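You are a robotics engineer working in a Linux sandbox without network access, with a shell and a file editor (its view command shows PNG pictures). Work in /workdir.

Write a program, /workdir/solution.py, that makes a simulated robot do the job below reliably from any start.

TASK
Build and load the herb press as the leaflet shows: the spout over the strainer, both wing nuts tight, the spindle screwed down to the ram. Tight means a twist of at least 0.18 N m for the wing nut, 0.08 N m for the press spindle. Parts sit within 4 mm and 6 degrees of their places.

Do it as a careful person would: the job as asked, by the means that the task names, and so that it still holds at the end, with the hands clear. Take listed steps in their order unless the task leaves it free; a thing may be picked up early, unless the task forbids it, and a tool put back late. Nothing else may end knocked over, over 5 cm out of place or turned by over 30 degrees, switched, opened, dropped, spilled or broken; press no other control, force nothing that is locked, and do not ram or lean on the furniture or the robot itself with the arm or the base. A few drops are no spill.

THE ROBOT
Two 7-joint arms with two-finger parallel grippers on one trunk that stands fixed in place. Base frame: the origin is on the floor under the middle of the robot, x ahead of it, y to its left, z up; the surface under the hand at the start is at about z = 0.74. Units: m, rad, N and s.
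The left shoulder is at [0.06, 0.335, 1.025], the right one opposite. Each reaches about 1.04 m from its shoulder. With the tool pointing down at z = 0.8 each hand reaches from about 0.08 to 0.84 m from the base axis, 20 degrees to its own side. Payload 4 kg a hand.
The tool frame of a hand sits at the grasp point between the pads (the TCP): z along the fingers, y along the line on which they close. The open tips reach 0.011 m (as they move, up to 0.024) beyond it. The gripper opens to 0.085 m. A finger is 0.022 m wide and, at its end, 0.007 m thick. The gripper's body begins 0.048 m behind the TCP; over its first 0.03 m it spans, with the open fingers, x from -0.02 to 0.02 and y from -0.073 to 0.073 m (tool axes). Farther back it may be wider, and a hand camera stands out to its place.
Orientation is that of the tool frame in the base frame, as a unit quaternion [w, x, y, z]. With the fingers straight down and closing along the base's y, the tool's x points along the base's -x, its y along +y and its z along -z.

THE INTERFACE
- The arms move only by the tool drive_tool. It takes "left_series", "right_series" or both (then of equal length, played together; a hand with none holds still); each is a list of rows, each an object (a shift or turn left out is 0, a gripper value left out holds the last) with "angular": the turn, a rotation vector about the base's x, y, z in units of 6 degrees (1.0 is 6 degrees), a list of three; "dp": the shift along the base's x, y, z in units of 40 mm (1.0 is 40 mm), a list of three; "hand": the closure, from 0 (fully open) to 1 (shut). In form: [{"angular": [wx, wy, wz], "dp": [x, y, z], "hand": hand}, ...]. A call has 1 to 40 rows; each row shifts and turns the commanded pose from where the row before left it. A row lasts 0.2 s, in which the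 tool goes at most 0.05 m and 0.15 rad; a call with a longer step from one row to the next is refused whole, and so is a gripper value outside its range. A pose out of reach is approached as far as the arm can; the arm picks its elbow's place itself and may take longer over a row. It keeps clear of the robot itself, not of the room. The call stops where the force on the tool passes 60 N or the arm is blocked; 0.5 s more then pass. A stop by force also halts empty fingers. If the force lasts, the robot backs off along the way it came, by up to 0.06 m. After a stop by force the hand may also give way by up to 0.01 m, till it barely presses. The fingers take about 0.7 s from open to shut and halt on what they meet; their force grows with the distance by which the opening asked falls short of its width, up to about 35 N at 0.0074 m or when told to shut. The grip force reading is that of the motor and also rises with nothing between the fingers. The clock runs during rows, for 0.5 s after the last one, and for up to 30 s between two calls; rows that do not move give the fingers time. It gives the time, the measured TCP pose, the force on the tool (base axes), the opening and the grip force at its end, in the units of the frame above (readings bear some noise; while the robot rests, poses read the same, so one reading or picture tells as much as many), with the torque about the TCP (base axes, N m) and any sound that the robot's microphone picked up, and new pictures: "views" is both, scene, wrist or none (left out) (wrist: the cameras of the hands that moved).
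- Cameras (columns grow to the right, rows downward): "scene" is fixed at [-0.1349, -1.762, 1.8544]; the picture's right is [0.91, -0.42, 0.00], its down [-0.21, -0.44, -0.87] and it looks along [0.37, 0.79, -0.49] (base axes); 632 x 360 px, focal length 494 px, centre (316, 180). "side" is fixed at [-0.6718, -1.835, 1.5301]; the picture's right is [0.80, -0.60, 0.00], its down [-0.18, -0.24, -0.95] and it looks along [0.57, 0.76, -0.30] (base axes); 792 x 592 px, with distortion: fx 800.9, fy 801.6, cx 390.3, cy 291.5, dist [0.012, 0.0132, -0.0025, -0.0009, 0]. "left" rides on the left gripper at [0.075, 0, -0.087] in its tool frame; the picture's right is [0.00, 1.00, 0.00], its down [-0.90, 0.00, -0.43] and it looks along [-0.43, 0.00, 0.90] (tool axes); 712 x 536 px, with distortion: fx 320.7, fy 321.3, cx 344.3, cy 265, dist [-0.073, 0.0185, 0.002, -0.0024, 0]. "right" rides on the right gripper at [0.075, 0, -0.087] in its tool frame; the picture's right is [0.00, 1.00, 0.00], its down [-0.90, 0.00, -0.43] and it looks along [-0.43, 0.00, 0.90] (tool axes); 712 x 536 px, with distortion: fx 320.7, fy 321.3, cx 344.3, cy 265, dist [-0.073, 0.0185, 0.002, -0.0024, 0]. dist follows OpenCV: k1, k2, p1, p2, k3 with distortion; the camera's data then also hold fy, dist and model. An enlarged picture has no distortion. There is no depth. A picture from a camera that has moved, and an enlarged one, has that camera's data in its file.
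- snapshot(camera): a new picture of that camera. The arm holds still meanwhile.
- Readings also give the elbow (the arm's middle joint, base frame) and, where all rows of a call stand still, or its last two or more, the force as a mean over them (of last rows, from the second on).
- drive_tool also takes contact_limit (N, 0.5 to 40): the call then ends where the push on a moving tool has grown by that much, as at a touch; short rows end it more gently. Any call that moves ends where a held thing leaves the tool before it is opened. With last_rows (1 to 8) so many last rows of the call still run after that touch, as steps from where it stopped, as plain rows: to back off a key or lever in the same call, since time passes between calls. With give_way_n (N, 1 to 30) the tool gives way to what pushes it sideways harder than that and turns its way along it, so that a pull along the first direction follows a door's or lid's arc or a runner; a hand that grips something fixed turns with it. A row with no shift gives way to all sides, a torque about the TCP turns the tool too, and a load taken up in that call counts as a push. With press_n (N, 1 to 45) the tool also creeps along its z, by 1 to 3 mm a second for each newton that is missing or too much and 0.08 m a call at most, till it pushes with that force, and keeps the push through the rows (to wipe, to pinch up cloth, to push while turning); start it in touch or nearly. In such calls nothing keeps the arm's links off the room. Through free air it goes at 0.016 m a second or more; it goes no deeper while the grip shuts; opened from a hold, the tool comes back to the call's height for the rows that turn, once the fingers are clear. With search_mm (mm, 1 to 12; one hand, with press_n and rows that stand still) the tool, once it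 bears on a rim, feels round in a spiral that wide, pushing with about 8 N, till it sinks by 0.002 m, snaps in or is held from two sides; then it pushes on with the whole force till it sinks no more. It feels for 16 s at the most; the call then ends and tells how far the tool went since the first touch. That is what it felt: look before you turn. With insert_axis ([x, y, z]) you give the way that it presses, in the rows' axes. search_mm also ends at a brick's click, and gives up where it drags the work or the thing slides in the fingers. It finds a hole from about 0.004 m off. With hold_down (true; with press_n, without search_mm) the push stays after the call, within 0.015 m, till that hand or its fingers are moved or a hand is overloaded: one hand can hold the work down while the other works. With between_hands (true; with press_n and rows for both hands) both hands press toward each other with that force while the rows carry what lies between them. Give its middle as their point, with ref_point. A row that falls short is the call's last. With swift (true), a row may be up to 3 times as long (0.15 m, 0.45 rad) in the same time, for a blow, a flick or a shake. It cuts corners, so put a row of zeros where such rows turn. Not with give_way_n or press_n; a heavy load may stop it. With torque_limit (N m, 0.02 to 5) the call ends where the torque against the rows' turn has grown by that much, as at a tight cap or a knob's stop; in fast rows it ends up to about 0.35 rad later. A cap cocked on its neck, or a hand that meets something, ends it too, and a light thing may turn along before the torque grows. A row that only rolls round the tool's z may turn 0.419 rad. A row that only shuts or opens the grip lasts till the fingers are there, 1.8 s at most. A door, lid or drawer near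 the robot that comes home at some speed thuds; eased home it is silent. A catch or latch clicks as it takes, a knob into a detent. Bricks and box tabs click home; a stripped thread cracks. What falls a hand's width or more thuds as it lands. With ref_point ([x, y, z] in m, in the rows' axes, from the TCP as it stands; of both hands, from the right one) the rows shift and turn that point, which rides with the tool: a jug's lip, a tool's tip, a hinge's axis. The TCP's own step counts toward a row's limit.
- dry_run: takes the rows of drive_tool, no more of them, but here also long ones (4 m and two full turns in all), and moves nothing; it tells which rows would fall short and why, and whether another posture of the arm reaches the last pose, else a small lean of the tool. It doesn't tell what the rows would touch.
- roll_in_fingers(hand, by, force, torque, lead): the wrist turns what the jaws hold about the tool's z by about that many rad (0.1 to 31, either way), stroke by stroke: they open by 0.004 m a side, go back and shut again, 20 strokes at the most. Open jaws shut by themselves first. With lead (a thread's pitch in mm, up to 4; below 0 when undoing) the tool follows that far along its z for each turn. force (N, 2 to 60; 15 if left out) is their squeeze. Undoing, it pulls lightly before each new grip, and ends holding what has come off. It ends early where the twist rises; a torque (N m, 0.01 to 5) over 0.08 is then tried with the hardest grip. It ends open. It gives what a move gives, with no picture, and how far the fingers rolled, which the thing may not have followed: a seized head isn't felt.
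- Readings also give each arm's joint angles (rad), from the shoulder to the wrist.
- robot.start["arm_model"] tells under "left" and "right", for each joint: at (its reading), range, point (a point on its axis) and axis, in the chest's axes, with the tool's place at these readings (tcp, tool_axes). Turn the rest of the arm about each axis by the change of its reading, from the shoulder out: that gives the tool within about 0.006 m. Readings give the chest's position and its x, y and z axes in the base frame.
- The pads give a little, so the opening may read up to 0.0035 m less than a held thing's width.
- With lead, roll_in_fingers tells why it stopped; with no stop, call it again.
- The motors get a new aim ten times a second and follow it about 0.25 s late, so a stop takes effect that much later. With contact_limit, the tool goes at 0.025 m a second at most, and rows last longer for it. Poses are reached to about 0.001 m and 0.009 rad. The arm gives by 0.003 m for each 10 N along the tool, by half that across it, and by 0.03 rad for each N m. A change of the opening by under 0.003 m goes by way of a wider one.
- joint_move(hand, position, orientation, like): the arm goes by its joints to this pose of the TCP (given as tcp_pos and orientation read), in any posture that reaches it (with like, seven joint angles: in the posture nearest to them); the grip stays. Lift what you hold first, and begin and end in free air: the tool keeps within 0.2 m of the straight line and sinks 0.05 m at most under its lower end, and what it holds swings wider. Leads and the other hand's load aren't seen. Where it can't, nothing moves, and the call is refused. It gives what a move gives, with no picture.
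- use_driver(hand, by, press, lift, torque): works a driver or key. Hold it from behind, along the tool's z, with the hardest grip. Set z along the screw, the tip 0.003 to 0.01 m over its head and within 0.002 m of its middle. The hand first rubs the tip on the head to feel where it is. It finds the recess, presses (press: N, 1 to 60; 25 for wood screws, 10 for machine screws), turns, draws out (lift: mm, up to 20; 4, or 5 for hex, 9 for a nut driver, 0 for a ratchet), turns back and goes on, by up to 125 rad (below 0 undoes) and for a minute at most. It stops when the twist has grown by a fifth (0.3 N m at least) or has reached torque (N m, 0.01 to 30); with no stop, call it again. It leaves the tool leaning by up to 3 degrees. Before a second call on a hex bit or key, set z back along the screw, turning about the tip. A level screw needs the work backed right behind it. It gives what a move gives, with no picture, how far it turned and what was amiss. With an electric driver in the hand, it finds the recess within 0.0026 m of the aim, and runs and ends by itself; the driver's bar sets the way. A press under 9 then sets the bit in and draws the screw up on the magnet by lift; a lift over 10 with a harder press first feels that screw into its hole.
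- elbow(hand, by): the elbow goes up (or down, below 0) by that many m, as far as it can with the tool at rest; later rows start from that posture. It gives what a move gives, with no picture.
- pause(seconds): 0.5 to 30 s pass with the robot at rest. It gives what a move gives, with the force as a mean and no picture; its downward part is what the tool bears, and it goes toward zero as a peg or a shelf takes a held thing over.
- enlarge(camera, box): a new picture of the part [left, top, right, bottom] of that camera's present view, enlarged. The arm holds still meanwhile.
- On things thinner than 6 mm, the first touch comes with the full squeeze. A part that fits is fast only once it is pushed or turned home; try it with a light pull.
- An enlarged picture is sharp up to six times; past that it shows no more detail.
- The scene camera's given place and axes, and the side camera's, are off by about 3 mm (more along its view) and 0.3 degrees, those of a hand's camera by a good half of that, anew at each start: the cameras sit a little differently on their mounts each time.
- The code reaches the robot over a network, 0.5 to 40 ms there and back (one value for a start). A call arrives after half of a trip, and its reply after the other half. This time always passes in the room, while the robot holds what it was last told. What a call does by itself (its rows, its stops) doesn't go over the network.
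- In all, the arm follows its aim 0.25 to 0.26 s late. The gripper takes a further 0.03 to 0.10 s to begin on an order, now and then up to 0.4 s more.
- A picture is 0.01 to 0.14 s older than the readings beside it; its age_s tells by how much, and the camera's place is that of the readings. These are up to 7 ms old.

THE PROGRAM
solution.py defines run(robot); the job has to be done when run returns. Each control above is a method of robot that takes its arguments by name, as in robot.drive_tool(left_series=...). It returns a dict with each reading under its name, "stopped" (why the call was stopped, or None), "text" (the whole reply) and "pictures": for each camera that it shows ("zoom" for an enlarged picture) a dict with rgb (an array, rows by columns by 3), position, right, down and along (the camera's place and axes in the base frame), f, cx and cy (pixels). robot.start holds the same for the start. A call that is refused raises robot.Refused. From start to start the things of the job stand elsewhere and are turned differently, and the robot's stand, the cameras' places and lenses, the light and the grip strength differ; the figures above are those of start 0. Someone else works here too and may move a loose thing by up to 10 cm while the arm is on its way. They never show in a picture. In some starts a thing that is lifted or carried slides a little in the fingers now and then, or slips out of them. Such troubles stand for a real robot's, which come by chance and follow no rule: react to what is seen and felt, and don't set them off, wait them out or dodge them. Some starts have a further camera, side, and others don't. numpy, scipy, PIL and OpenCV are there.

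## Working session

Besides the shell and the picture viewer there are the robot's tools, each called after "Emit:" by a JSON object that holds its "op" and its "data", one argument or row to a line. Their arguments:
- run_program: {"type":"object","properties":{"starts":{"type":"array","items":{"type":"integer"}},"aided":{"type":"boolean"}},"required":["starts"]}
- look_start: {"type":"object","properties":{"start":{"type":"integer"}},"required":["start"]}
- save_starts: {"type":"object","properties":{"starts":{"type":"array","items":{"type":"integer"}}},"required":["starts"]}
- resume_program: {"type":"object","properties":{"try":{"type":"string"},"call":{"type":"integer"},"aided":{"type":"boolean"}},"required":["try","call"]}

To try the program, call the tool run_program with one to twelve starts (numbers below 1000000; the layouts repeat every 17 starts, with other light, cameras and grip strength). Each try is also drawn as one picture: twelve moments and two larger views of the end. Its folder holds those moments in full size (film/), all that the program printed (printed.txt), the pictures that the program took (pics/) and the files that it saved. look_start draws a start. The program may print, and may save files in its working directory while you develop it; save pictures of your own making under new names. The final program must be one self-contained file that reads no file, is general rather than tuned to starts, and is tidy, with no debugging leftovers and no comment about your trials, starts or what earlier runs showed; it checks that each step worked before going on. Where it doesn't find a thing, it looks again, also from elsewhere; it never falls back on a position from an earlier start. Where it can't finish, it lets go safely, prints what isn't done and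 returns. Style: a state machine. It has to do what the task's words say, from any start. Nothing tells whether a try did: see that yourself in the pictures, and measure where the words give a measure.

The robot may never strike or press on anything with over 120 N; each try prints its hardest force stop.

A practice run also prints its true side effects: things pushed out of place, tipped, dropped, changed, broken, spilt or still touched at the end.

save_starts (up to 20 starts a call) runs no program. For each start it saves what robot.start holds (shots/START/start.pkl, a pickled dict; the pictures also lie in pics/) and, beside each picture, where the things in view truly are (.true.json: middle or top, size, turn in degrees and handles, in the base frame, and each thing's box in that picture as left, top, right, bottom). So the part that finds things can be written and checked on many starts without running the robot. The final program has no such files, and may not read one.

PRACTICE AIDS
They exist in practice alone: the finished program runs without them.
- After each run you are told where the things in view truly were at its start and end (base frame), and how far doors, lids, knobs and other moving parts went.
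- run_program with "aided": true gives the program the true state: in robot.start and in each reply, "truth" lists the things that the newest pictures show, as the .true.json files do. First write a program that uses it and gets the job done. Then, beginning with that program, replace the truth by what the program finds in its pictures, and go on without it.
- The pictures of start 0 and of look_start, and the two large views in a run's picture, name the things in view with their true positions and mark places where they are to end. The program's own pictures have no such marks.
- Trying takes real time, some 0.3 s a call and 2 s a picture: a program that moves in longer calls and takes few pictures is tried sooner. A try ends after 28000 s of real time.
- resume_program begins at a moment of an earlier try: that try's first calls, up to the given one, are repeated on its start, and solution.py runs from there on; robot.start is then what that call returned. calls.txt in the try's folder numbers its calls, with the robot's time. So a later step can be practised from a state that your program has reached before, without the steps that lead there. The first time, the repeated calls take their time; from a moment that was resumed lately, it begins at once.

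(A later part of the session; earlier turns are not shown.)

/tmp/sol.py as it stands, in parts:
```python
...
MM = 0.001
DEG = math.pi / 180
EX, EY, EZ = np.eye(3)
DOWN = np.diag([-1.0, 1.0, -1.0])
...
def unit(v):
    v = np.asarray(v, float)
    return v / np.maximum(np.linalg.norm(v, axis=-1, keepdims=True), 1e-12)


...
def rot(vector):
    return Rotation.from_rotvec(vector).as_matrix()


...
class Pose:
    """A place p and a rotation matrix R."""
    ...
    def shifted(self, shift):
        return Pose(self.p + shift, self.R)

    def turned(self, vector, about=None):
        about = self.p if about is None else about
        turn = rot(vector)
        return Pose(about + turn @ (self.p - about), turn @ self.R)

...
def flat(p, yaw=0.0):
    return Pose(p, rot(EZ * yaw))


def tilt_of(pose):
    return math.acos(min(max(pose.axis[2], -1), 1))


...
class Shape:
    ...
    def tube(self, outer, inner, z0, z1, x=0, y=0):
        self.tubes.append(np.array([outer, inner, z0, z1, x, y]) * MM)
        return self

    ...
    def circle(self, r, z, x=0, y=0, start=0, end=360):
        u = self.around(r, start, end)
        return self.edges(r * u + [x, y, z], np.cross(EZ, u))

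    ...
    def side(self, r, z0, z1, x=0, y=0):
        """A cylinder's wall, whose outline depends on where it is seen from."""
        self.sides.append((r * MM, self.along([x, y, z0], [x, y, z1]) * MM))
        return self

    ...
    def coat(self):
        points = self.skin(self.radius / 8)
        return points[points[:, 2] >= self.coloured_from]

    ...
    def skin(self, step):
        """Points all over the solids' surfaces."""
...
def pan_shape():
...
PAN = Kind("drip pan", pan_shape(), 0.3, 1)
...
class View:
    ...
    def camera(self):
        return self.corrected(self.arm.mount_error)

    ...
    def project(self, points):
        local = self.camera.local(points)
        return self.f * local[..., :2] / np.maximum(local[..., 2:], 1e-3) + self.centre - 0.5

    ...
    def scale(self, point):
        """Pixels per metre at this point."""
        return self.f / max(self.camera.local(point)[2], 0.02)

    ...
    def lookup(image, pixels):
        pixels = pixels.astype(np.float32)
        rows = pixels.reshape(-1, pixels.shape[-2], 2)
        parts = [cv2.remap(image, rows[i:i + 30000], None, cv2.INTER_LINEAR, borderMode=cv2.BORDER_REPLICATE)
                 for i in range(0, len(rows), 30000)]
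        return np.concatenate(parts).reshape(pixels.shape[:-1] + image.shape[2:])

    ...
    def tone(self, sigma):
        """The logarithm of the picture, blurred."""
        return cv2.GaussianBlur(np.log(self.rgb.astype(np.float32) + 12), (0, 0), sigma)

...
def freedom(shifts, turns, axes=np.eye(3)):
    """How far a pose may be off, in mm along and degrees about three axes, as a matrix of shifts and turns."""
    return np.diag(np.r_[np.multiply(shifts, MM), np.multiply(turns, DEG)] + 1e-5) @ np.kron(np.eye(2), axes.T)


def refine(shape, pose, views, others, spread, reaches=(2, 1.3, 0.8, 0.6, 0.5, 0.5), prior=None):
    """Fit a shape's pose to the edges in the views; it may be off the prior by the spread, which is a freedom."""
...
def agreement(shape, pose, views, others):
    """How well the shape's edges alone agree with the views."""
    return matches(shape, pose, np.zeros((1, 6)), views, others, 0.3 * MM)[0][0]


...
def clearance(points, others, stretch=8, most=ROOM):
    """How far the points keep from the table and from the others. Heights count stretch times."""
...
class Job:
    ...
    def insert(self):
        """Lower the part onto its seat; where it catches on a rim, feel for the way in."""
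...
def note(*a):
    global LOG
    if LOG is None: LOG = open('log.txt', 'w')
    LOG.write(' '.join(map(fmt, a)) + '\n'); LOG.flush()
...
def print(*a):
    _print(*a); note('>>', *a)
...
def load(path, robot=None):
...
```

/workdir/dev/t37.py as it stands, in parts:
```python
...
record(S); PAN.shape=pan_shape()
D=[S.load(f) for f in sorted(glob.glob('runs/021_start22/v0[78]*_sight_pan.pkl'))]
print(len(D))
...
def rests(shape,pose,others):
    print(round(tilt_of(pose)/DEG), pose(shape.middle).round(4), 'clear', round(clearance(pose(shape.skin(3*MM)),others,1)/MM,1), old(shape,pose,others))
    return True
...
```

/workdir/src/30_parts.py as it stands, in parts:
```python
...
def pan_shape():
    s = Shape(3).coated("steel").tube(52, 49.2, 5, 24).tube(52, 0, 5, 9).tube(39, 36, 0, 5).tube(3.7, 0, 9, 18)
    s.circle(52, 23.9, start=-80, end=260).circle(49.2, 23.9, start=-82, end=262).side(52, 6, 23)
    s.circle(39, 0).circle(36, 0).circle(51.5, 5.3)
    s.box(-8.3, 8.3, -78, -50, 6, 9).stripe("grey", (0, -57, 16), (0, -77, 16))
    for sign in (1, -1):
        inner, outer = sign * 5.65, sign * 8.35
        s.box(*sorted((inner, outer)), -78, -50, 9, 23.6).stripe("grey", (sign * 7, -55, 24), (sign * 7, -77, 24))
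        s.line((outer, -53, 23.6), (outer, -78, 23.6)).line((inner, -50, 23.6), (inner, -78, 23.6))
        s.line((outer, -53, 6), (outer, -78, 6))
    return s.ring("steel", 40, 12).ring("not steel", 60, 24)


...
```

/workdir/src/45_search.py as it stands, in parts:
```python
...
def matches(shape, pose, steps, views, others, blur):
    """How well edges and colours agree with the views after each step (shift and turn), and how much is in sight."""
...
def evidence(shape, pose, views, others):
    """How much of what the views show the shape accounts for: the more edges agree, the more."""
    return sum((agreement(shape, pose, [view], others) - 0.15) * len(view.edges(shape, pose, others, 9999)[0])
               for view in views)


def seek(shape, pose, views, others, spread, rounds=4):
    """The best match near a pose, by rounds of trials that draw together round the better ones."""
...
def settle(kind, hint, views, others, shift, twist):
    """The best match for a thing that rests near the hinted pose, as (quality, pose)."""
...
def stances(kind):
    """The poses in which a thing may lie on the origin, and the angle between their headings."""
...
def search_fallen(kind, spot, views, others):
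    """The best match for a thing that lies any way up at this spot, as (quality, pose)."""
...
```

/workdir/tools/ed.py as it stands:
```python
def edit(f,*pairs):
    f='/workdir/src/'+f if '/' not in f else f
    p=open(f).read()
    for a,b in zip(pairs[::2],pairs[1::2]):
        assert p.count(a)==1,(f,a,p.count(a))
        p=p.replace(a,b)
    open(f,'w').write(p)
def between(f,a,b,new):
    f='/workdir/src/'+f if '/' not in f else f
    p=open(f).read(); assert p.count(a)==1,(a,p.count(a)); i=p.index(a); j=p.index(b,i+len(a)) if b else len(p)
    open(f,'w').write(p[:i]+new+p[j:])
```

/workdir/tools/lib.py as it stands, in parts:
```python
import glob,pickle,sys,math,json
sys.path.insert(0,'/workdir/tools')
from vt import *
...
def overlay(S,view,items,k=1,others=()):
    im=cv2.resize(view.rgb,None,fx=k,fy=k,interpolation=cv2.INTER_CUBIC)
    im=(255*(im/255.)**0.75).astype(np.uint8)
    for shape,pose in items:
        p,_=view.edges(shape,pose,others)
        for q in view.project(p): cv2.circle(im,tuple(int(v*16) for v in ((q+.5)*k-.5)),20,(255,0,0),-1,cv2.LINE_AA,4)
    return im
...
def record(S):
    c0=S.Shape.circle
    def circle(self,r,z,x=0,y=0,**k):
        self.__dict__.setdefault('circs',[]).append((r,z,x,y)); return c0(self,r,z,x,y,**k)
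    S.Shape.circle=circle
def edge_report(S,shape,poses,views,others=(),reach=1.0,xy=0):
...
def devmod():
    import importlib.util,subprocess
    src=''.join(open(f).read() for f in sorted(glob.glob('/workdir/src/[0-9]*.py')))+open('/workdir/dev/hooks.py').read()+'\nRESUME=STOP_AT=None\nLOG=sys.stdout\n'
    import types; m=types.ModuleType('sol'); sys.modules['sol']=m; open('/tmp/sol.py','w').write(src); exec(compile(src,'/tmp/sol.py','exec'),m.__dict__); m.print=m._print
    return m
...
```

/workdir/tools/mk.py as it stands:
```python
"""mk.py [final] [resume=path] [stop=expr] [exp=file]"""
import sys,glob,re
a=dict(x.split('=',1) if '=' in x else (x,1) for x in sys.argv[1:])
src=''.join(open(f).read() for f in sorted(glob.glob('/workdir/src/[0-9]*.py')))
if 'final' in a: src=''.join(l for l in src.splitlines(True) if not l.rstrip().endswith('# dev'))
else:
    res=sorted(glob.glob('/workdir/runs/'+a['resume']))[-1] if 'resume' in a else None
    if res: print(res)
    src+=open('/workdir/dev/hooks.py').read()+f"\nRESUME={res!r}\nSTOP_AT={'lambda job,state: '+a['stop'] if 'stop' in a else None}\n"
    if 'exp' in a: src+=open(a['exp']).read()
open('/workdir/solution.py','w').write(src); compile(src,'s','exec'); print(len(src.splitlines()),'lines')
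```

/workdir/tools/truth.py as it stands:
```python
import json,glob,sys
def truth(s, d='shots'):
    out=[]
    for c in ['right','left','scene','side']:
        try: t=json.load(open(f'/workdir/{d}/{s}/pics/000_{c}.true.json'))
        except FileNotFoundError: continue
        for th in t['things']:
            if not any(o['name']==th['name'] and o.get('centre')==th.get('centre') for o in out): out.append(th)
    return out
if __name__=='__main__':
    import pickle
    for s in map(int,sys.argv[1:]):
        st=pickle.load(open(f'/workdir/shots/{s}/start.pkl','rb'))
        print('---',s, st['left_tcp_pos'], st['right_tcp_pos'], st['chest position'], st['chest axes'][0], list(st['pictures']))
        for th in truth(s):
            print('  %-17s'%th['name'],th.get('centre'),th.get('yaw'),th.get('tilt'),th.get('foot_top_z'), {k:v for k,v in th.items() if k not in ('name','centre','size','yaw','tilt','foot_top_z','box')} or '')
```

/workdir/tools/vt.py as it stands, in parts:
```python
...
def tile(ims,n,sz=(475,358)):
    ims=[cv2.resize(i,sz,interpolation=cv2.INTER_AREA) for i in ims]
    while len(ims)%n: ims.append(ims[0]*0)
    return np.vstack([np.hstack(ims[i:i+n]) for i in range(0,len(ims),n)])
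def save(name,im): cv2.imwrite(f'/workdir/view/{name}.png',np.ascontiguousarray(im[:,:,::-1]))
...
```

View /workdir/view/a.png

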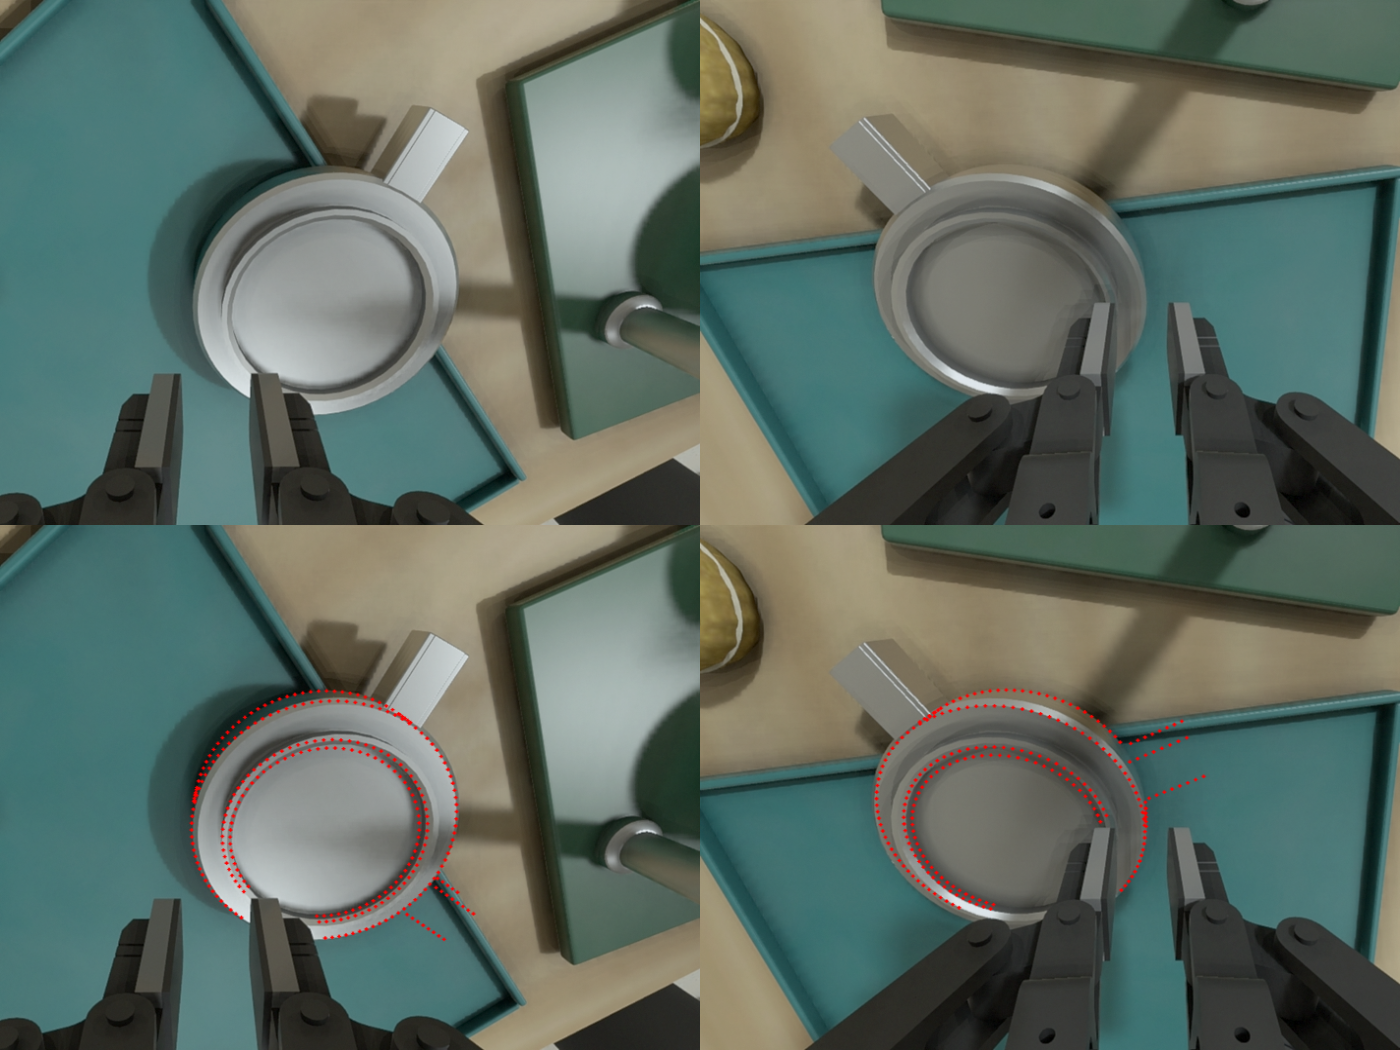

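```bash
cd /workdir; cat > dev/t38.py <<'E'
import sys; sys.path.insert(0,'/workdir/tools')
from lib import *
S=devmod(); MM=1e-3; from sol import *
record(S); PAN.shape=pan_shape()
D=[S.load(f) for f in sorted(glob.glob('runs/021_start22/v0[78]*_sight_pan.pkl'))]
views=[d['view'] for d in D[:2]]; others=[(a.shape,p) for a,p in D[0]['others']]
tray=[p for a,p in D[0]['others'] if 'teal' in a.name][0]; print(tray.p, tray.yaw/DEG)
# physically resting pose: tilt 175, rim on tray rim
best=[]
for head in range(0,360,10):
    sp=unit([-.31,-.95,0])
    for yaw in np.arange(0,360,4):
        R=rot(np.array([math.cos(head*DEG),math.sin(head*DEG),0])*5*DEG)@rot(EZ*yaw*DEG)@DOWN
        if (-R[:,1])@unit([.661-.668,.217-.206,0])>-9: pass
        p=Pose(np.array([.66,.217,.763])-R@PAN.shape.middle,R)
        if head==0: best.append((agreement(PAN.shape,p,views,others),yaw))
print(sorted(best)[-4:])
res=[]
for head in range(0,360,30):
  for yaw in (-150,-30,30,150):
    R=rot(np.array([math.cos(head*DEG),math.sin(head*DEG),0])*5*DEG)@rot(EZ*yaw*DEG)@DOWN
    p=Pose(np.array([.66,.217,.763])-R@PAN.shape.middle,R)
    res.append((round(clearance(p(PAN.shape.skin(3*MM)),others,1)/MM,1),round(agreement(PAN.shape,p,views,others),2),head,yaw,p))
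for r in sorted(res,key=lambda r:-r[1])[:6]: print(r[:4])
for r in sorted(res,key=lambda r:-r[0])[:6]: print(r[:4])
p=max([r for r in res if r[0]>-1.5],key=lambda r:r[1])[4]
p=refine(PAN.shape,p,views,others,freedom((1,1,.2),(.3,.3,3)))
print(tilt_of(p)/DEG,p(PAN.shape.middle))
edge_report(S,PAN.shape,p,views,others,3)
ims=[overlay(S,v,[(PAN.shape,p)],k=2) for v in views]
def crop(im,v):
    c=v.project(p(PAN.shape.middle))*2; h=int(0.085*v.scale(p.p)*2); x,y=c.astype(int); return cv2.resize(im[max(y-h,0):y+h,max(x-h,0):x+h],(750,750))
save('a',tile([crop(i,v) for i,v in zip(ims,views)],2,(750,750)))
E
python dev/t38.py
```

```text
[0.6396 0.3146 0.74  ] 94.36614125924773
[(np.float64(0.2827796339635442), np.int64(24)), (np.float64(0.29646075890101076), np.int64(20)), (np.float64(0.32492874709125924), np.int64(32)), (np.float64(0.3434880506379897), np.int64(28))]
(np.float64(-1.9), np.float64(0.42), 240, 30)
(np.float64(-1.4), np.float64(0.39), 150, 30)
(np.float64(-1.3), np.float64(0.39), 210, 30)
(np.float64(-1.8), np.float64(0.38), 120, 30)
(np.float64(-1.5), np.float64(0.38), 270, 30)
(np.float64(0.2), np.float64(0.37), 180, 30)
(np.float64(0.2), np.float64(0.09), 180, -30)
(np.float64(0.2), np.float64(0.37), 180, 30)
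(np.float64(0.2), np.float64(-0.01), 180, 150)
(np.float64(0.1), np.float64(0.05), 180, -150)
(np.float64(-0.6), np.float64(0.05), 240, 150)
(np.float64(-0.7), np.float64(0.0), 330, -150)
174.97948328349815 [0.6601 0.2169 0.763 ]
    circle 36 0 0 0 | n 111 dr 0.39 dz 1.73 con 0.79 inl 0.59
    circle 39 0 0 0 | n 118 dr -0.05 dz 1.53 con 0.70 inl 0.31
    circle 51.5 5.3 0 0 | n 176 dr 0.04 dz 1.80 con 0.78 inl 0.28
    circle 52 23.9 0 0 | n 69 dr 0.09 dz 1.88 con 0.79 inl 0.55
    line -8 0 23.6 | n 8 dr -0.03 dz -0.01 con 0.78 inl 1.00
    line -8 0 6.0 | n 16 dr -0.29 dz -0.55 con 1.08 inl 1.00
    line 8 0 23.6 | n 8 dr -1.02 dz -0.56 con 0.14 inl 0.62
    line 8 0 6.0 | n 16 dr 0.07 dz 0.72 con 0.88 inl 1.00
    side 52.0 0 0 0 | n 10 dr 0.22 dz 0.00 con 0.44 inl 1.00
```

View /workdir/view/a.png

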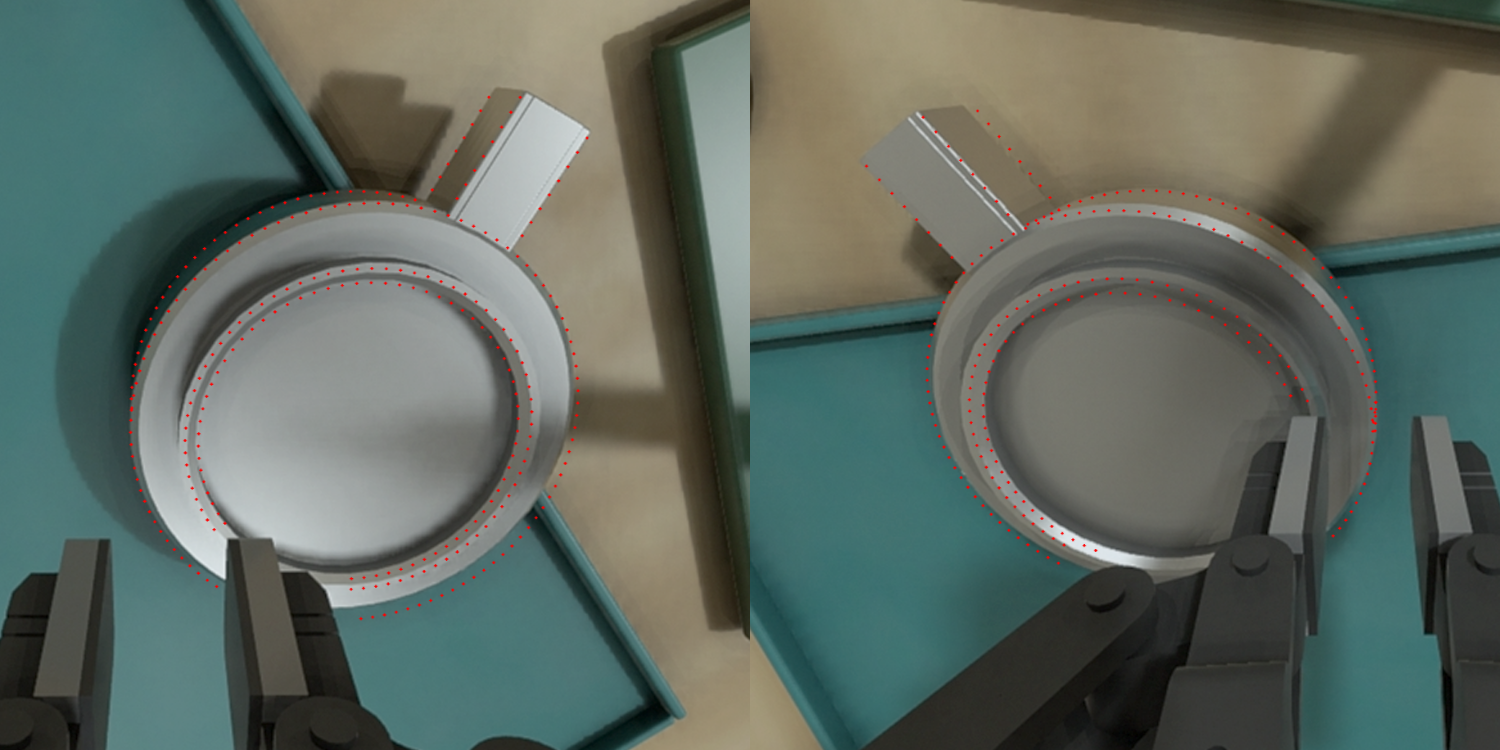

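```bash
cd /workdir; cat >> dev/t38.py <<'E'
# radial profiles: contrast of circles over (r,z)
p=[r for r in res if r[2:4]==(180,30)][0][4]
a=np.arange(0,360,3)*DEG; u=np.c_[np.cos(a),np.sin(a),0*a]
def score(p,r,z):
    tot=[]
    for v in views:
        pts=p((r*u+[0,0,z])*MM); t=np.cross(EZ,u)@p.R.T; ac=unit(np.cross(pts-v.camera.p,t))
        ok=v.lookup(v.unblocked,v.project(pts)[None])[0]>.9
        A=v.lookup(v.tone(0.7),v.project(pts+.35*MM*ac)[None])[0];B=v.lookup(v.tone(0.7),v.project(pts-.35*MM*ac)[None])[0]
        c=np.linalg.norm(A-B,axis=1); tot.append((c**2/(c**2+.15**2))[ok])
    return np.concatenate(tot).mean()
from scipy.optimize import minimize
def moved(x): return p.turned(np.r_[x[2:4]*DEG,0],p(PAN.shape.middle)).shifted(np.r_[x[:2],0]*MM)
for it in range(2):
  q=moved(np.zeros(4)) if it==0 else moved(o.x)
  rs=np.arange(34,54,.25); zs=np.arange(-3,12,.5)
  M=np.array([[score(q,r,z) for r in rs] for z in zs],np.float32)
  pk=np.argwhere((M==cv2.dilate(M,np.ones((7,5))))&(M>.33)); pk=sorted(pk,key=lambda ij:-M[tuple(ij)])
  print([(rs[j],zs[i],round(float(M[i,j]),2)) for i,j in pk[:8]].__str__().replace('np.float64',''))
  o=minimize(lambda x:-sum(score(moved(x),rs[j],zs[i]) for i,j in pk[:3]),np.zeros(4),method='Nelder-Mead',options=dict(initial_simplex=np.vstack([np.zeros(4),np.eye(4)*.8])));print(o.x,o.fun,tilt_of(moved(o.x))/DEG)
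save('a',cv2.cvtColor(cv2.resize((M/M.max()*255).astype(np.uint8),None,fx=12,fy=24,interpolation=0),cv2.COLOR_GRAY2RGB))
E
python dev/t38.py | tail -4
```

```text
[((37.0), (2.5), 0.86), ((52.25), (9.0), 0.81), ((50.25), (6.5), 0.8), ((38.75), (0.0), 0.66), ((39.75), (6.5), 0.65), ((35.75), (7.0), 0.64), ((38.5), (10.0), 0.61), ((40.75), (3.0), 0.57)]
[-0.1316 -0.159  -0.075  -0.3435] -2.519796848297119 174.91341852255624
[((37.0), (2.5), 0.88), ((52.0), (8.5), 0.82), ((50.25), (6.5), 0.82), ((39.0), (0.5), 0.71), ((39.75), (6.5), 0.65), ((35.75), (6.5), 0.62), ((38.5), (10.0), 0.61), ((41.0), (0.5), 0.59)]
[-0.1493 -0.2657 -0.4331 -0.5073] -2.530978202819824 174.543314277868
```

```bash
cd /workdir; cat tools/ed.py; python - <<'E'
import sys; sys.path.insert(0,'tools')
from ed import *
edit('src/30_parts.py', '''.tube(52, 49.2, 5, 24).tube(52, 0, 5, 9).tube(39, 36, 0, 5).tube(3.7, 0, 9, 18)
    s.circle(52, 23.9, start=-80, end=260).circle(49.2, 23.9, start=-82, end=262).side(52, 6, 23)
    s.circle(39, 0).circle(36, 0).circle(51.5, 5.3)
''','''.tube(52, 49.2, 8, 24).tube(50.5, 0, 6.5, 9).tube(41, 37.5, 0, 6.5).tube(3.7, 0, 9, 18)
    s.circle(52, 23.9, start=-80, end=260).circle(49.2, 23.9, start=-82, end=262).side(52, 9, 23)
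    s.circle(39, 0.3).circle(37, 2.4).circle(50.25, 6.5).circle(52, 8.5, start=-80, end=260)
''')
E
python dev/t37.py | tail -13
```

```text
def edit(f,*pairs):
    f='/workdir/src/'+f if '/' not in f else f
    p=open(f).read()
    for a,b in zip(pairs[::2],pairs[1::2]):
        assert p.count(a)==1,(f,a,p.count(a))
        p=p.replace(a,b)
    open(f,'w').write(p)
def between(f,a,b,new):
    f='/workdir/src/'+f if '/' not in f else f
    p=open(f).read(); assert p.count(a)==1,(a,p.count(a)); i=p.index(a); j=p.index(b,i+len(a)) if b else len(p)
    open(f,'w').write(p[:i]+new+p[j:])
   fallen 0.37/338@175 0.41/382@175 0.39/347@175 0.38/351@175 0.36/335@175 0.36/346@175 0.37/345@175 0.36/329@175 0.41/362@175 0.38/350@175
175 [0.6505 0.2406 0.7607] clear -1.8 True
175 [0.6601 0.2168 0.7629] clear 0.1 True
175 [0.6474 0.2165 0.7628] clear 0.2 True
175 [0.6424 0.2348 0.7611] clear 0.1 True
175 [0.6649 0.222  0.7624] clear 0.1 True
175 [0.646  0.2386 0.7608] clear -1.3 True
175 [0.6418 0.2222 0.7622] clear 0.2 True
175 [0.6409 0.2314 0.7614] clear 0.0 True
175 [0.6617 0.218  0.7627] clear 0.1 True
175 [0.6544 0.2409 0.7606] clear -1.8 True
0.41439515687385864 174.72534130812187 [0.6601 0.2168 0.7629]
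[array([0.746, 0.24 , 0.947]), array([0.603, 0.163, 0.901]), array([0.742, 0.243, 0.947])]
```

```bash
cd /workdir; python - <<'E'
import sys; sys.path.insert(0,'tools')
from ed import *
between('src/45_search.py','def search_fallen(kind',None,'''def search_fallen(kind, spot, views, others):
    """The best match for a thing that lies any way up at this spot, as (quality, pose)."""
    shape, (poses, step) = kind.shape, stances(kind)
    shift, lean = 2 + 0.12 * shape.radius / MM, min(8, 5 * MM / shape.radius / DEG)
    spread = freedom((shift, shift, 1.5), (lean, lean, 0.35 * step))

    def promise(pose):
        edges, colours, _ = matches(shape, pose, np.zeros((1, 6)), views, others, 1.2 * MM)
        return edges[0] + 0.5 * colours[0]

    def weight(fit):
        return evidence(shape, fit[1], views, others) if rests(shape, fit[1], others) else -math.inf

    starts = [pose.shifted(spot - pose(shape.coat.mean(0)) * [1, 1, 0]) for pose in poses]
    trials = sorted((seek(shape, pose, views, others, spread, 2) for pose in starts), key=promise)[-10:]
    fits = [settle(kind, seek(shape, pose, views, others, spread / 2), views, others, 1.5, 3) for pose in trials]
    if kind.fold:
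        best = max(fits, key=weight)[1]
        turned = [best @ flat((0, 0, 0), turn * DEG) for turn in range(0, 360 // kind.fold, 4)]
        fits.append(settle(kind, max(turned, key=promise), views, others, 1.5, 3))
    note("   fallen", *["%.2f/%.0f@%.0f" % (f[0], weight(f), tilt_of(f[1]) / DEG) for f in fits])  # dev
    merit, pose = max(fits, key=weight)
    return merit * rests(shape, pose, others), pose
''')
E
python dev/t37.py | tail -3; cat dev/t10.py; cat dev/tumble.py; cat tools/tumble.sh tools/tl.sh
```

```text
175 [0.6601 0.2168 0.7629] clear 0.1 True
0.41439515687385864 174.72534130812187 [0.6601 0.2168 0.7629]
[array([0.746, 0.24 , 0.947]), array([0.603, 0.163, 0.901]), array([0.742, 0.243, 0.947])]
import sys; sys.path.insert(0,'/workdir/tools')
from lib import *
S=build('45'); from built import *
import time
np.set_printoptions(precision=1,suppress=True,linewidth=150)
K=dict(frame=FRAME,teal=TEAL_TRAY,cream=CREAM_TRAY,cup=CUP,strainer=STRAINER,pan=PAN,disc=DISC,bag=BAG,basket=BASKET,ram=RAM,beam=BEAM,collar=COLLAR,nut=NUT,spindle=SPINDLE)
for s in map(int,sys.argv[1:]):
    V=pickle.load(open(f'data/survey{s}.pkl','rb')); t0=time.time()
    arms={h:FakeArm(S,h) for h in('left','right')}
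    views=[View(z,arms[h]) for h,z,p,R,g in V]
    for a in arms.values(): a.wood=wood_tone([v for v in views if v.arm is a])
    T=[(K[true_pose(S,t)[0]],true_pose(S,t)[1],t['tilt']) for t in truth(s) if t['name'] in NAMES]
    others=[]; line=[]; table=table_outline(views)
    for k in FIXTURES+(PAN,BEAM,DISC,SPINDLE,BAG,STRAINER,CUP,BASKET,RAM,COLLAR,NUT):
        t1=time.time(); c=search(k,views,others,table,wanted=k.count)
        if k is FRAME:
            for a in arms.values(): calibrate(a,k.shape,c[0][1],[v for v in views if v.arm is a],[])
        others+=[(k.shape,p) for q,p in c[:k.count]]
        tr=[(p,tl) for kk,p,tl in T if kk is k]; good=[];bad=[]
        for q,p in c:
            d=[(np.linalg.norm((p(k.shape.middle)-x(k.shape.middle))[:2])*1000,x,tl) for x,tl in tr]
            if d and min(d,key=lambda e:e[0])[0]<8:
                e,x,tl=min(d,key=lambda e:e[0]); dy=abs(wrap((p.yaw-x.yaw)*k.fold)/max(k.fold,1))/DEG
                if dy<30: good.append('%.2f(%.1f z%.1f y%.0f t%.0f/%d)'%(q,e,(p.p[2]-x.p[2])*1000,dy,angle_between(p.axis,EZ)/DEG,tl)); continue
            bad.append('%.2f'%q+(str((p.p[:2]*100).round())+'%.0f'%(p.yaw/DEG) if not bad else ''))
        line.append(f"{k.name.split()[-1]} {' '.join(good)}{' MISS' if len(good)<len(tr) else ''}{' x'+bad[0] if bad else ''}")
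    print(s,'%.0fs'%(time.time()-t0),'; '.join(line),flush=True)

class Tumbler(Job):
    """Drops parts on purpose. PLAN: kind -> list of (lean, height mm)."""
    def setup(s, plan, whole, seed):
        s.todo, s.whole, s.rng, s.dropped = {k: list(v) for k, v in plan.items()}, whole, np.random.default_rng(seed), set()
        if not whole: s.steps = [[st for st in s.steps if st.kind is k][0] for k in plan]
    def plan(s, steps, things):
        if not s.whole and things[0].kind in s.dropped: things = [s.loose(things[0].kind)[-1]]
        k = things[0].kind
        if s.todo.get(k) and len(s.todo[k][0]) > 2 and not things[0].fallen:
            real = globals()['grips']; sel = [g for g in real(k) if abs(math.degrees(math.asin(-g.pose.R[2, 0])) - s.todo[k][0][2]) < 1]
            globals()['grips'] = lambda kind: sel
            try: Job.plan(s, steps, things)
            finally: globals()['grips'] = real
        else: Job.plan(s, steps, things)
        if not s.whole: s.direct = False
    def choose(s):
        if not s.whole:
            for st in s.steps:
                k = st.kind
                if not st.thing and k in s.dropped and not s.todo[k] and not s.missing(k) and (not s.loose(k)[-1].fallen or k is SPINDLE and tilt_of(s.loose(k)[-1].pose) < 2):
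                    st.thing = s.loose(k)[-1]; s.setbacks = s.approaches = 0; print('righted', k.name, 'real %.0f' % (time.time() - T0))
                if not st.thing and k in s.dropped and (s.setbacks > 1 or s.approaches > 7 or s.missing(k) and s.loose(k) and s.setbacks):
                    st.thing = 1; s.setbacks = s.approaches = 0; print('GAVE UP', k.name)
        return Job.choose(s)
    def carry(s):
        k, arm = s.thing.kind, s.arm
        if not s.todo.get(k) or s.thing.fallen: return Job.carry(s)
        lean, height, *_ = s.todo[k].pop(0); s.dropped.add(k); others = s.others(s.thing); s.setbacks = s.approaches = 0
        pts = np.vstack([hand_points(OPEN), s.grip.pose.local(k.shape.skin(4 * MM))]); tops = relief(others, 0.015); best = []
        spots = list(free_spots(k.shape, s.table, others))
        for i in s.rng.permutation(len(spots))[:400].tolist() * 3:
            c, spot = spots[i]
            tool = arm.rolled(spot, s.rng.uniform(-2.2, 2.2)); tool = tool.turned(tool.R[:, 1] * lean * DEG)
            p = tool(pts); up = (tops(p) - p[:, 2]).max() + height * MM; tool = tool.shifted(up * EZ)
            d = np.linalg.norm(arm.stretch(tool)); bend, roll = arm.wrist(tool)
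            if 0.34 < d < 0.7 and 0.5 < bend < 1.95 and abs(roll) < 2.3 and -arm.side * spot[1] < 0.15 and spot[0] < 0.68: best.append((c * 0.1 + 100 * up, tool))
        if not best: s.todo[k].insert(0, (lean - 8, height)); return s.carry()
        tool = min(best, key=lambda e: e[0])[1]
        s.travel(arm, tool); s.check_hold()
        note('DROP', k.name, lean, height, 'tilt', tilt_of(s.thing.pose) / DEG, s.thing.middle)
        arm.set_gap(min(s.grip.width + 0.03, OPEN)); s.holding = False; s.rise(0.08)
        return State.FIND
def run(raw):
    job = Tumbler(Counting(raw)); seed = int(abs(raw.start['left_tcp_pos'][0]) * 1e4)
    job.setup(PLAN, WHOLE, seed)
    try: job.run()
    except Exception: note(traceback.format_exc()); raise
#!/bin/bash
# tumble.sh WHOLE 'PLAN'
(cat /workdir/dev/tumble.py; echo "WHOLE=$1"; echo "PLAN=$2") > /tmp/x.py && python /workdir/tools/mk.py exp=/tmp/x.py
#!/bin/bash
# condensed tumble log
grep -E "^(DROP|track|>>|plan|      true|lowered|load|carry|sight)" /workdir/runs/$1/log.txt | awk '/^DROP/{on=1} /righted|GAVE|in place/{print; on=0} on{ if ($1=="true") {if (last=="track"||last=="load") print} else {last=$1; if ($1!="sight") print}}' | cut -c1-130
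```

```bash
cd /workdir; sed -i "s/S=build('45')/S=build('60')/" dev/t10.py; ls data | tr '\n' ' '; (python dev/t10.py 0 2 4 6 8 10 12 14 16 > /tmp/a.txt 2>&1 &  python dev/t10.py 1 3 5 7 9 11 13 15 > /tmp/b.txt 2>&1; wait); cat /tmp/a.txt /tmp/b.txt | sed -E 's/\([^)]*\)//g' | cut -c1-260
```

```text
survey0.pkl survey1.pkl survey10.pkl survey11.pkl survey12.pkl survey13.pkl survey15.pkl survey16.pkl survey2.pkl survey3.pkl survey4.pkl survey5.pkl survey6.pkl survey7.pkl survey8.pkl survey9.pkl 0 21s frame 0.42; tray 0.67; tray 0.68; leaflet  x0.32[ 80. -21.]-80; pan 0.70; beam 0.57; disc 0.70; spindle 0.62; bag 0.52; strainer 0.52; cup 0.64; basket 0.33; ram 0.55; collar 0.61 0.48; nut 0.38 0.36
2 21s frame 0.40; tray 0.76; tray 0.67; leaflet  x0.55[ 74. -13.]-94; pan 0.67; beam 0.73; disc 0.80; spindle 0.59; bag 0.78; strainer 0.62; cup 0.66; basket 0.24; ram 0.43; collar 0.63 0.58; nut 0.37 0.32
4 20s frame 0.47; tray 0.58; tray 0.61; leaflet  x0.34[ 78. -13.]-86; pan 0.66; beam 0.64; disc 0.71; spindle 0.61; bag 0.51; strainer 0.65; cup 0.72; basket 0.27; ram 0.52; collar 0.65 0.60; nut 0.35 0.26
6 20s frame 0.39; tray 0.71; tray 0.54; leaflet  x0.60[ 78. -21.]-91; pan 0.70; beam 0.61; disc 0.67; spindle 0.69; bag 0.79; strainer 0.61; cup 0.67; basket 0.35; ram 0.42; collar 0.55 0.50; nut 0.35 0.28
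8 24s frame 0.41; tray  x0.70[50. 37.]93; tray 0.60; leaflet  x0.62[ 78. -11.]-96; pan 0.69; beam 0.64; disc 0.53; spindle 0.53; bag 0.55; strainer 0.57; cup 0.70; basket 0.27; ram 0.42; collar 0.66 0.57; nut 0.42 0.34
10 17s frame 0.45; tray 0.58; tray 0.70; leaflet  x0.28[ 71. -13.]-95; pan 0.66; beam 0.66; disc 0.69; spindle 0.59; bag 0.56; strainer 0.61; cup 0.70; basket 0.32; ram 0.55; collar 0.66 0.62; nut 0.39 0.33
12 18s frame 0.34; tray 0.62; tray 0.63; leaflet  x0.31[ 70. -29.]-86; pan 0.68; beam 0.56; disc 0.75; spindle 0.56; bag 0.54; strainer 0.58; cup 0.59; basket 0.26; ram 0.58; collar 0.65 0.57; nut 0.39 0.31
Traceback :
  File "/workdir/dev/t10.py", line 8, in <module>
    V=pickle.load); t0=time.time
                  ~~~~^^^^^^^^^^^^^^^^^^^^^^^^^^^^
FileNotFoundError: [Errno 2] No such file or directory: 'data/survey14.pkl'
1 19s frame 0.43; tray 0.75; tray 0.58; leaflet  x0.52[ 76. -14.]-105; pan 0.68; beam 0.63; disc 0.71; spindle 0.63; bag 0.57; strainer 0.56; cup 0.58; basket 0.34; ram 0.41; collar 0.58 0.55; nut 0.35 0.32
3 19s frame 0.38; tray 0.59; tray 0.68; leaflet  x0.64[ 83. -28.]-101; pan 0.63; beam 0.68; disc 0.64; spindle 0.67; bag 0.79; strainer 0.66; cup 0.67; basket 0.37; ram 0.42; collar 0.56 0.55; nut 0.36 0.29
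5 24s frame 0.45; tray 0.66; tray 0.62; leaflet  x0.52[ 91. -25.]-96; pan 0.61; beam 0.63; disc 0.72; spindle 0.49; bag 0.46; strainer 0.53; cup 0.66; basket 0.33; ram 0.54; collar 0.63 0.57; nut 0.36 0.28
7 24s frame 0.43; tray 0.62; tray 0.59; leaflet  x0.43[88. -9.]-94; pan 0.62; beam 0.67; disc 0.73; spindle 0.51; bag 0.46; strainer 0.56; cup 0.70; basket 0.28; ram 0.47; collar 0.65 0.64; nut 0.34 0.34
9 23s frame 0.35; tray 0.62; tray 0.60; leaflet  x0.66[ 88. -21.]-78; pan 0.64; beam 0.65; disc 0.71; spindle 0.63; bag 0.61; strainer 0.65; cup 0.67; basket 0.38; ram 0.50; collar 0.60 0.57; nut 0.37 0.30
11 19s frame 0.46; tray 0.67; tray 0.56; leaflet  x0.57[ 82. -26.]-77; pan 0.67; beam 0.65; disc 0.73; spindle 0.58; bag 0.84; strainer 0.60; cup 0.67; basket 0.31; ram 0.41; collar 0.60 0.58; nut 0.37 0.31
13 20s frame 0.44; tray 0.70; tray 0.67; leaflet  x0.67[ 87. -11.]-91; pan 0.59; beam 0.70; disc 0.73; spindle 0.42; bag 0.55; strainer 0.56; cup 0.58; basket 0.25; ram 0.53; collar 0.63 0.56; nut 0.42 0.31
15 17s frame 0.37; tray 0.75; tray 0.60; leaflet  x0.39[ 85. -15.]-97; pan 0.65; beam 0.62; disc 0.70; spindle 0.64; bag 0.59; strainer 0.55; cup 0.68; basket 0.30; ram 0.52; collar 0.58 0.57; nut 0.36 0.31
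```

```bash
cd /workdir; python tools/mk.py; cat dev/hooks.py | head -120
```

```text
2192 lines


# ======== dev hooks
import pickle, time, os, sys, io, traceback
np.set_printoptions(precision=4, suppress=True, linewidth=250)
LOG = None
T0 = time.time()
CALLS = [0]
TRUTH = [None]
def fmt(a):
    if isinstance(a, (float, np.floating)): return '%.3g' % a
    if isinstance(a, np.ndarray): return '[' + ' '.join(('%.4f' if 0.02 < abs(a).max() < 1.3 and len(a) == 3 and 0.7 < a[2] < 1.3 and a[0] > 0.2 else '%.2f') % v for v in a.ravel()) + ']'
    if isinstance(a, (list, tuple)): return '(' + ' '.join(map(fmt, a)) + ')'
    return str(a)
def note(*a):
    global LOG
    if LOG is None: LOG = open('log.txt', 'w')
    LOG.write(' '.join(map(fmt, a)) + '\n'); LOG.flush()
_print = print
def print(*a):
    _print(*a); note('>>', *a)
def trace(arm, n, options):
    r = arm.reply
    extra = [l for l in r['text'].split('\n') if not l.startswith(('left', 'right', 'chest', 'time_s'))]
    note('      .', CALLS[0], r['time_s'], arm.hand[0], n, options or '', arm.tool.p, 'yaw %.0f' % (arm.tool.yaw / DEG), 'gap %.1f' % (arm.gap * 1000), 'F', arm.force, 'M', arm.moment, 'q', arm.joints, *extra)
def show(name, view, kind, pose, others, **more):
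    P(open('v%03d_%s_%s.pkl' % (CALLS[0], name, kind.name.split()[-1]), 'wb')).dump(dict(view=view, kind=kind, pose=pose, others=[([k for k in FIXTURES + PARTS if k.shape is s][0], p) for s, p in others], truth=TRUTH[0], **more))
    for t in TRUTH[0] or []:
        if t['name'].split()[-1] == kind.name.split()[-1] and np.linalg.norm(np.subtract(t['centre'], pose(kind.shape.middle))) < 0.05:
            note('      true', (np.subtract(t['centre'], pose(kind.shape.middle))) / MM, 'yaw', t['yaw'], 'tilt', t['tilt'], 'foot', t['foot_top_z'][0], {k: v for k, v in t.items() if k not in ('name','centre','size','yaw','tilt','foot_top_z','box')} or '')
    im = (255 * (view.rgb / 255.) ** 0.75).astype(np.uint8)
    p, _ = view.edges(kind.shape, pose, others)
    for q in view.project(p): cv2.circle(im, tuple(int(v * 16) for v in q), 18, (255, 0, 0), -1, cv2.LINE_AA, 4)
    cv2.imwrite('v%03d_%s_%s.jpg' % (CALLS[0], name, kind.name.split()[-1]), im[:, :, ::-1])
class Counting:
    def __init__(s, robot): s.r = robot; s.start = robot.start; s.Refused = robot.Refused
    def __getattr__(s, name):
        f = getattr(s.r, name)
        def call(**k):
            CALLS[0] += 1
            r = f(**k)
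            if r.get('truth'): TRUTH[0] = r['truth'] if isinstance(r['truth'], list) else r['truth'].get('things')
            return r
        return call
SAVED = {}
class P(pickle.Pickler):
    def persistent_id(s, o):
        if isinstance(o, Counting): return ('robot',)
        if isinstance(o, Kind): return ('kind', o.name)
        if isinstance(o, State): return ('state', o.name)
        if isinstance(o, type) and issubclass(o, Job): return ('class', 'Job')
        if isinstance(o, type) and o.__name__ in ('Job', 'Arm', 'Pose', 'View', 'Thing', 'Step', 'Grip'): return ('class', o.__name__)
        if isinstance(o, np.ndarray) and o.nbytes > 100000:
            if id(o) not in SAVED:
                SAVED[id(o)] = (o, os.path.abspath('a%d.npy' % len(SAVED)))
                if o.dtype == np.uint8: SAVED[id(o)] = (o, SAVED[id(o)][1][:-3] + 'png'); cv2.imwrite(SAVED[id(o)][1], o)
                else: SAVED[id(o)] = (o, None)
            return ('array', os.path.basename(SAVED[id(o)][1] or ''), o.shape)
def load(path, robot=None):
    cache = {}
    class U(pickle.Unpickler):
        def persistent_load(s, p):
            if p[0] == 'robot': return robot
            if p[0] == 'kind': return [k for k in FIXTURES + PARTS if k.name == p[1]][0]
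            if p[0] == 'state': return State[p[1]]
            if p[0] == 'class': return globals()[p[1]]
            if not p[1]: return np.ones(p[2], np.float32)
            if p[1] not in cache: cache[p[1]] = cv2.imread(os.path.join(os.path.dirname(path), p[1]))
            return cache[p[1]]
    return U(open(path, 'rb')).load()
def checkpoint(job, state):
    note('##', state.name, job.thing.kind.name if job.thing else '', 'call', CALLS[0], 'real %.0f' % (time.time() - T0), 'cpu %.0f' % time.process_time())
    if state.name not in ('REGRIP', 'SCREW') or job.turned < 5: P(open('c%03d_%s.pkl' % (CALLS[0], state.name), 'wb')).dump((job, state))
    if STOP_AT and STOP_AT(job, state): raise SystemExit
def run(robot):
    robot = Counting(robot)
    try:
        if RESUME:
            job, state = load(RESUME, robot); CALLS[0] = int(os.path.basename(RESUME)[1:].split('_')[0])
            fresh = leaflet_steps()
            for a, b in zip(job.steps, fresh): a.__dict__.update({k: v for k, v in b.__dict__.items() if k != 'thing'})
            for k, v in Job.__new__(Job).__dict__.items(): job.__dict__.setdefault(k, v)
            if 'experiment' in globals(): return experiment(job, state)
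            job.run(state)
        else: Job(robot).run()
    except SystemExit: pass
    except Exception: note(traceback.format_exc()); raise
```

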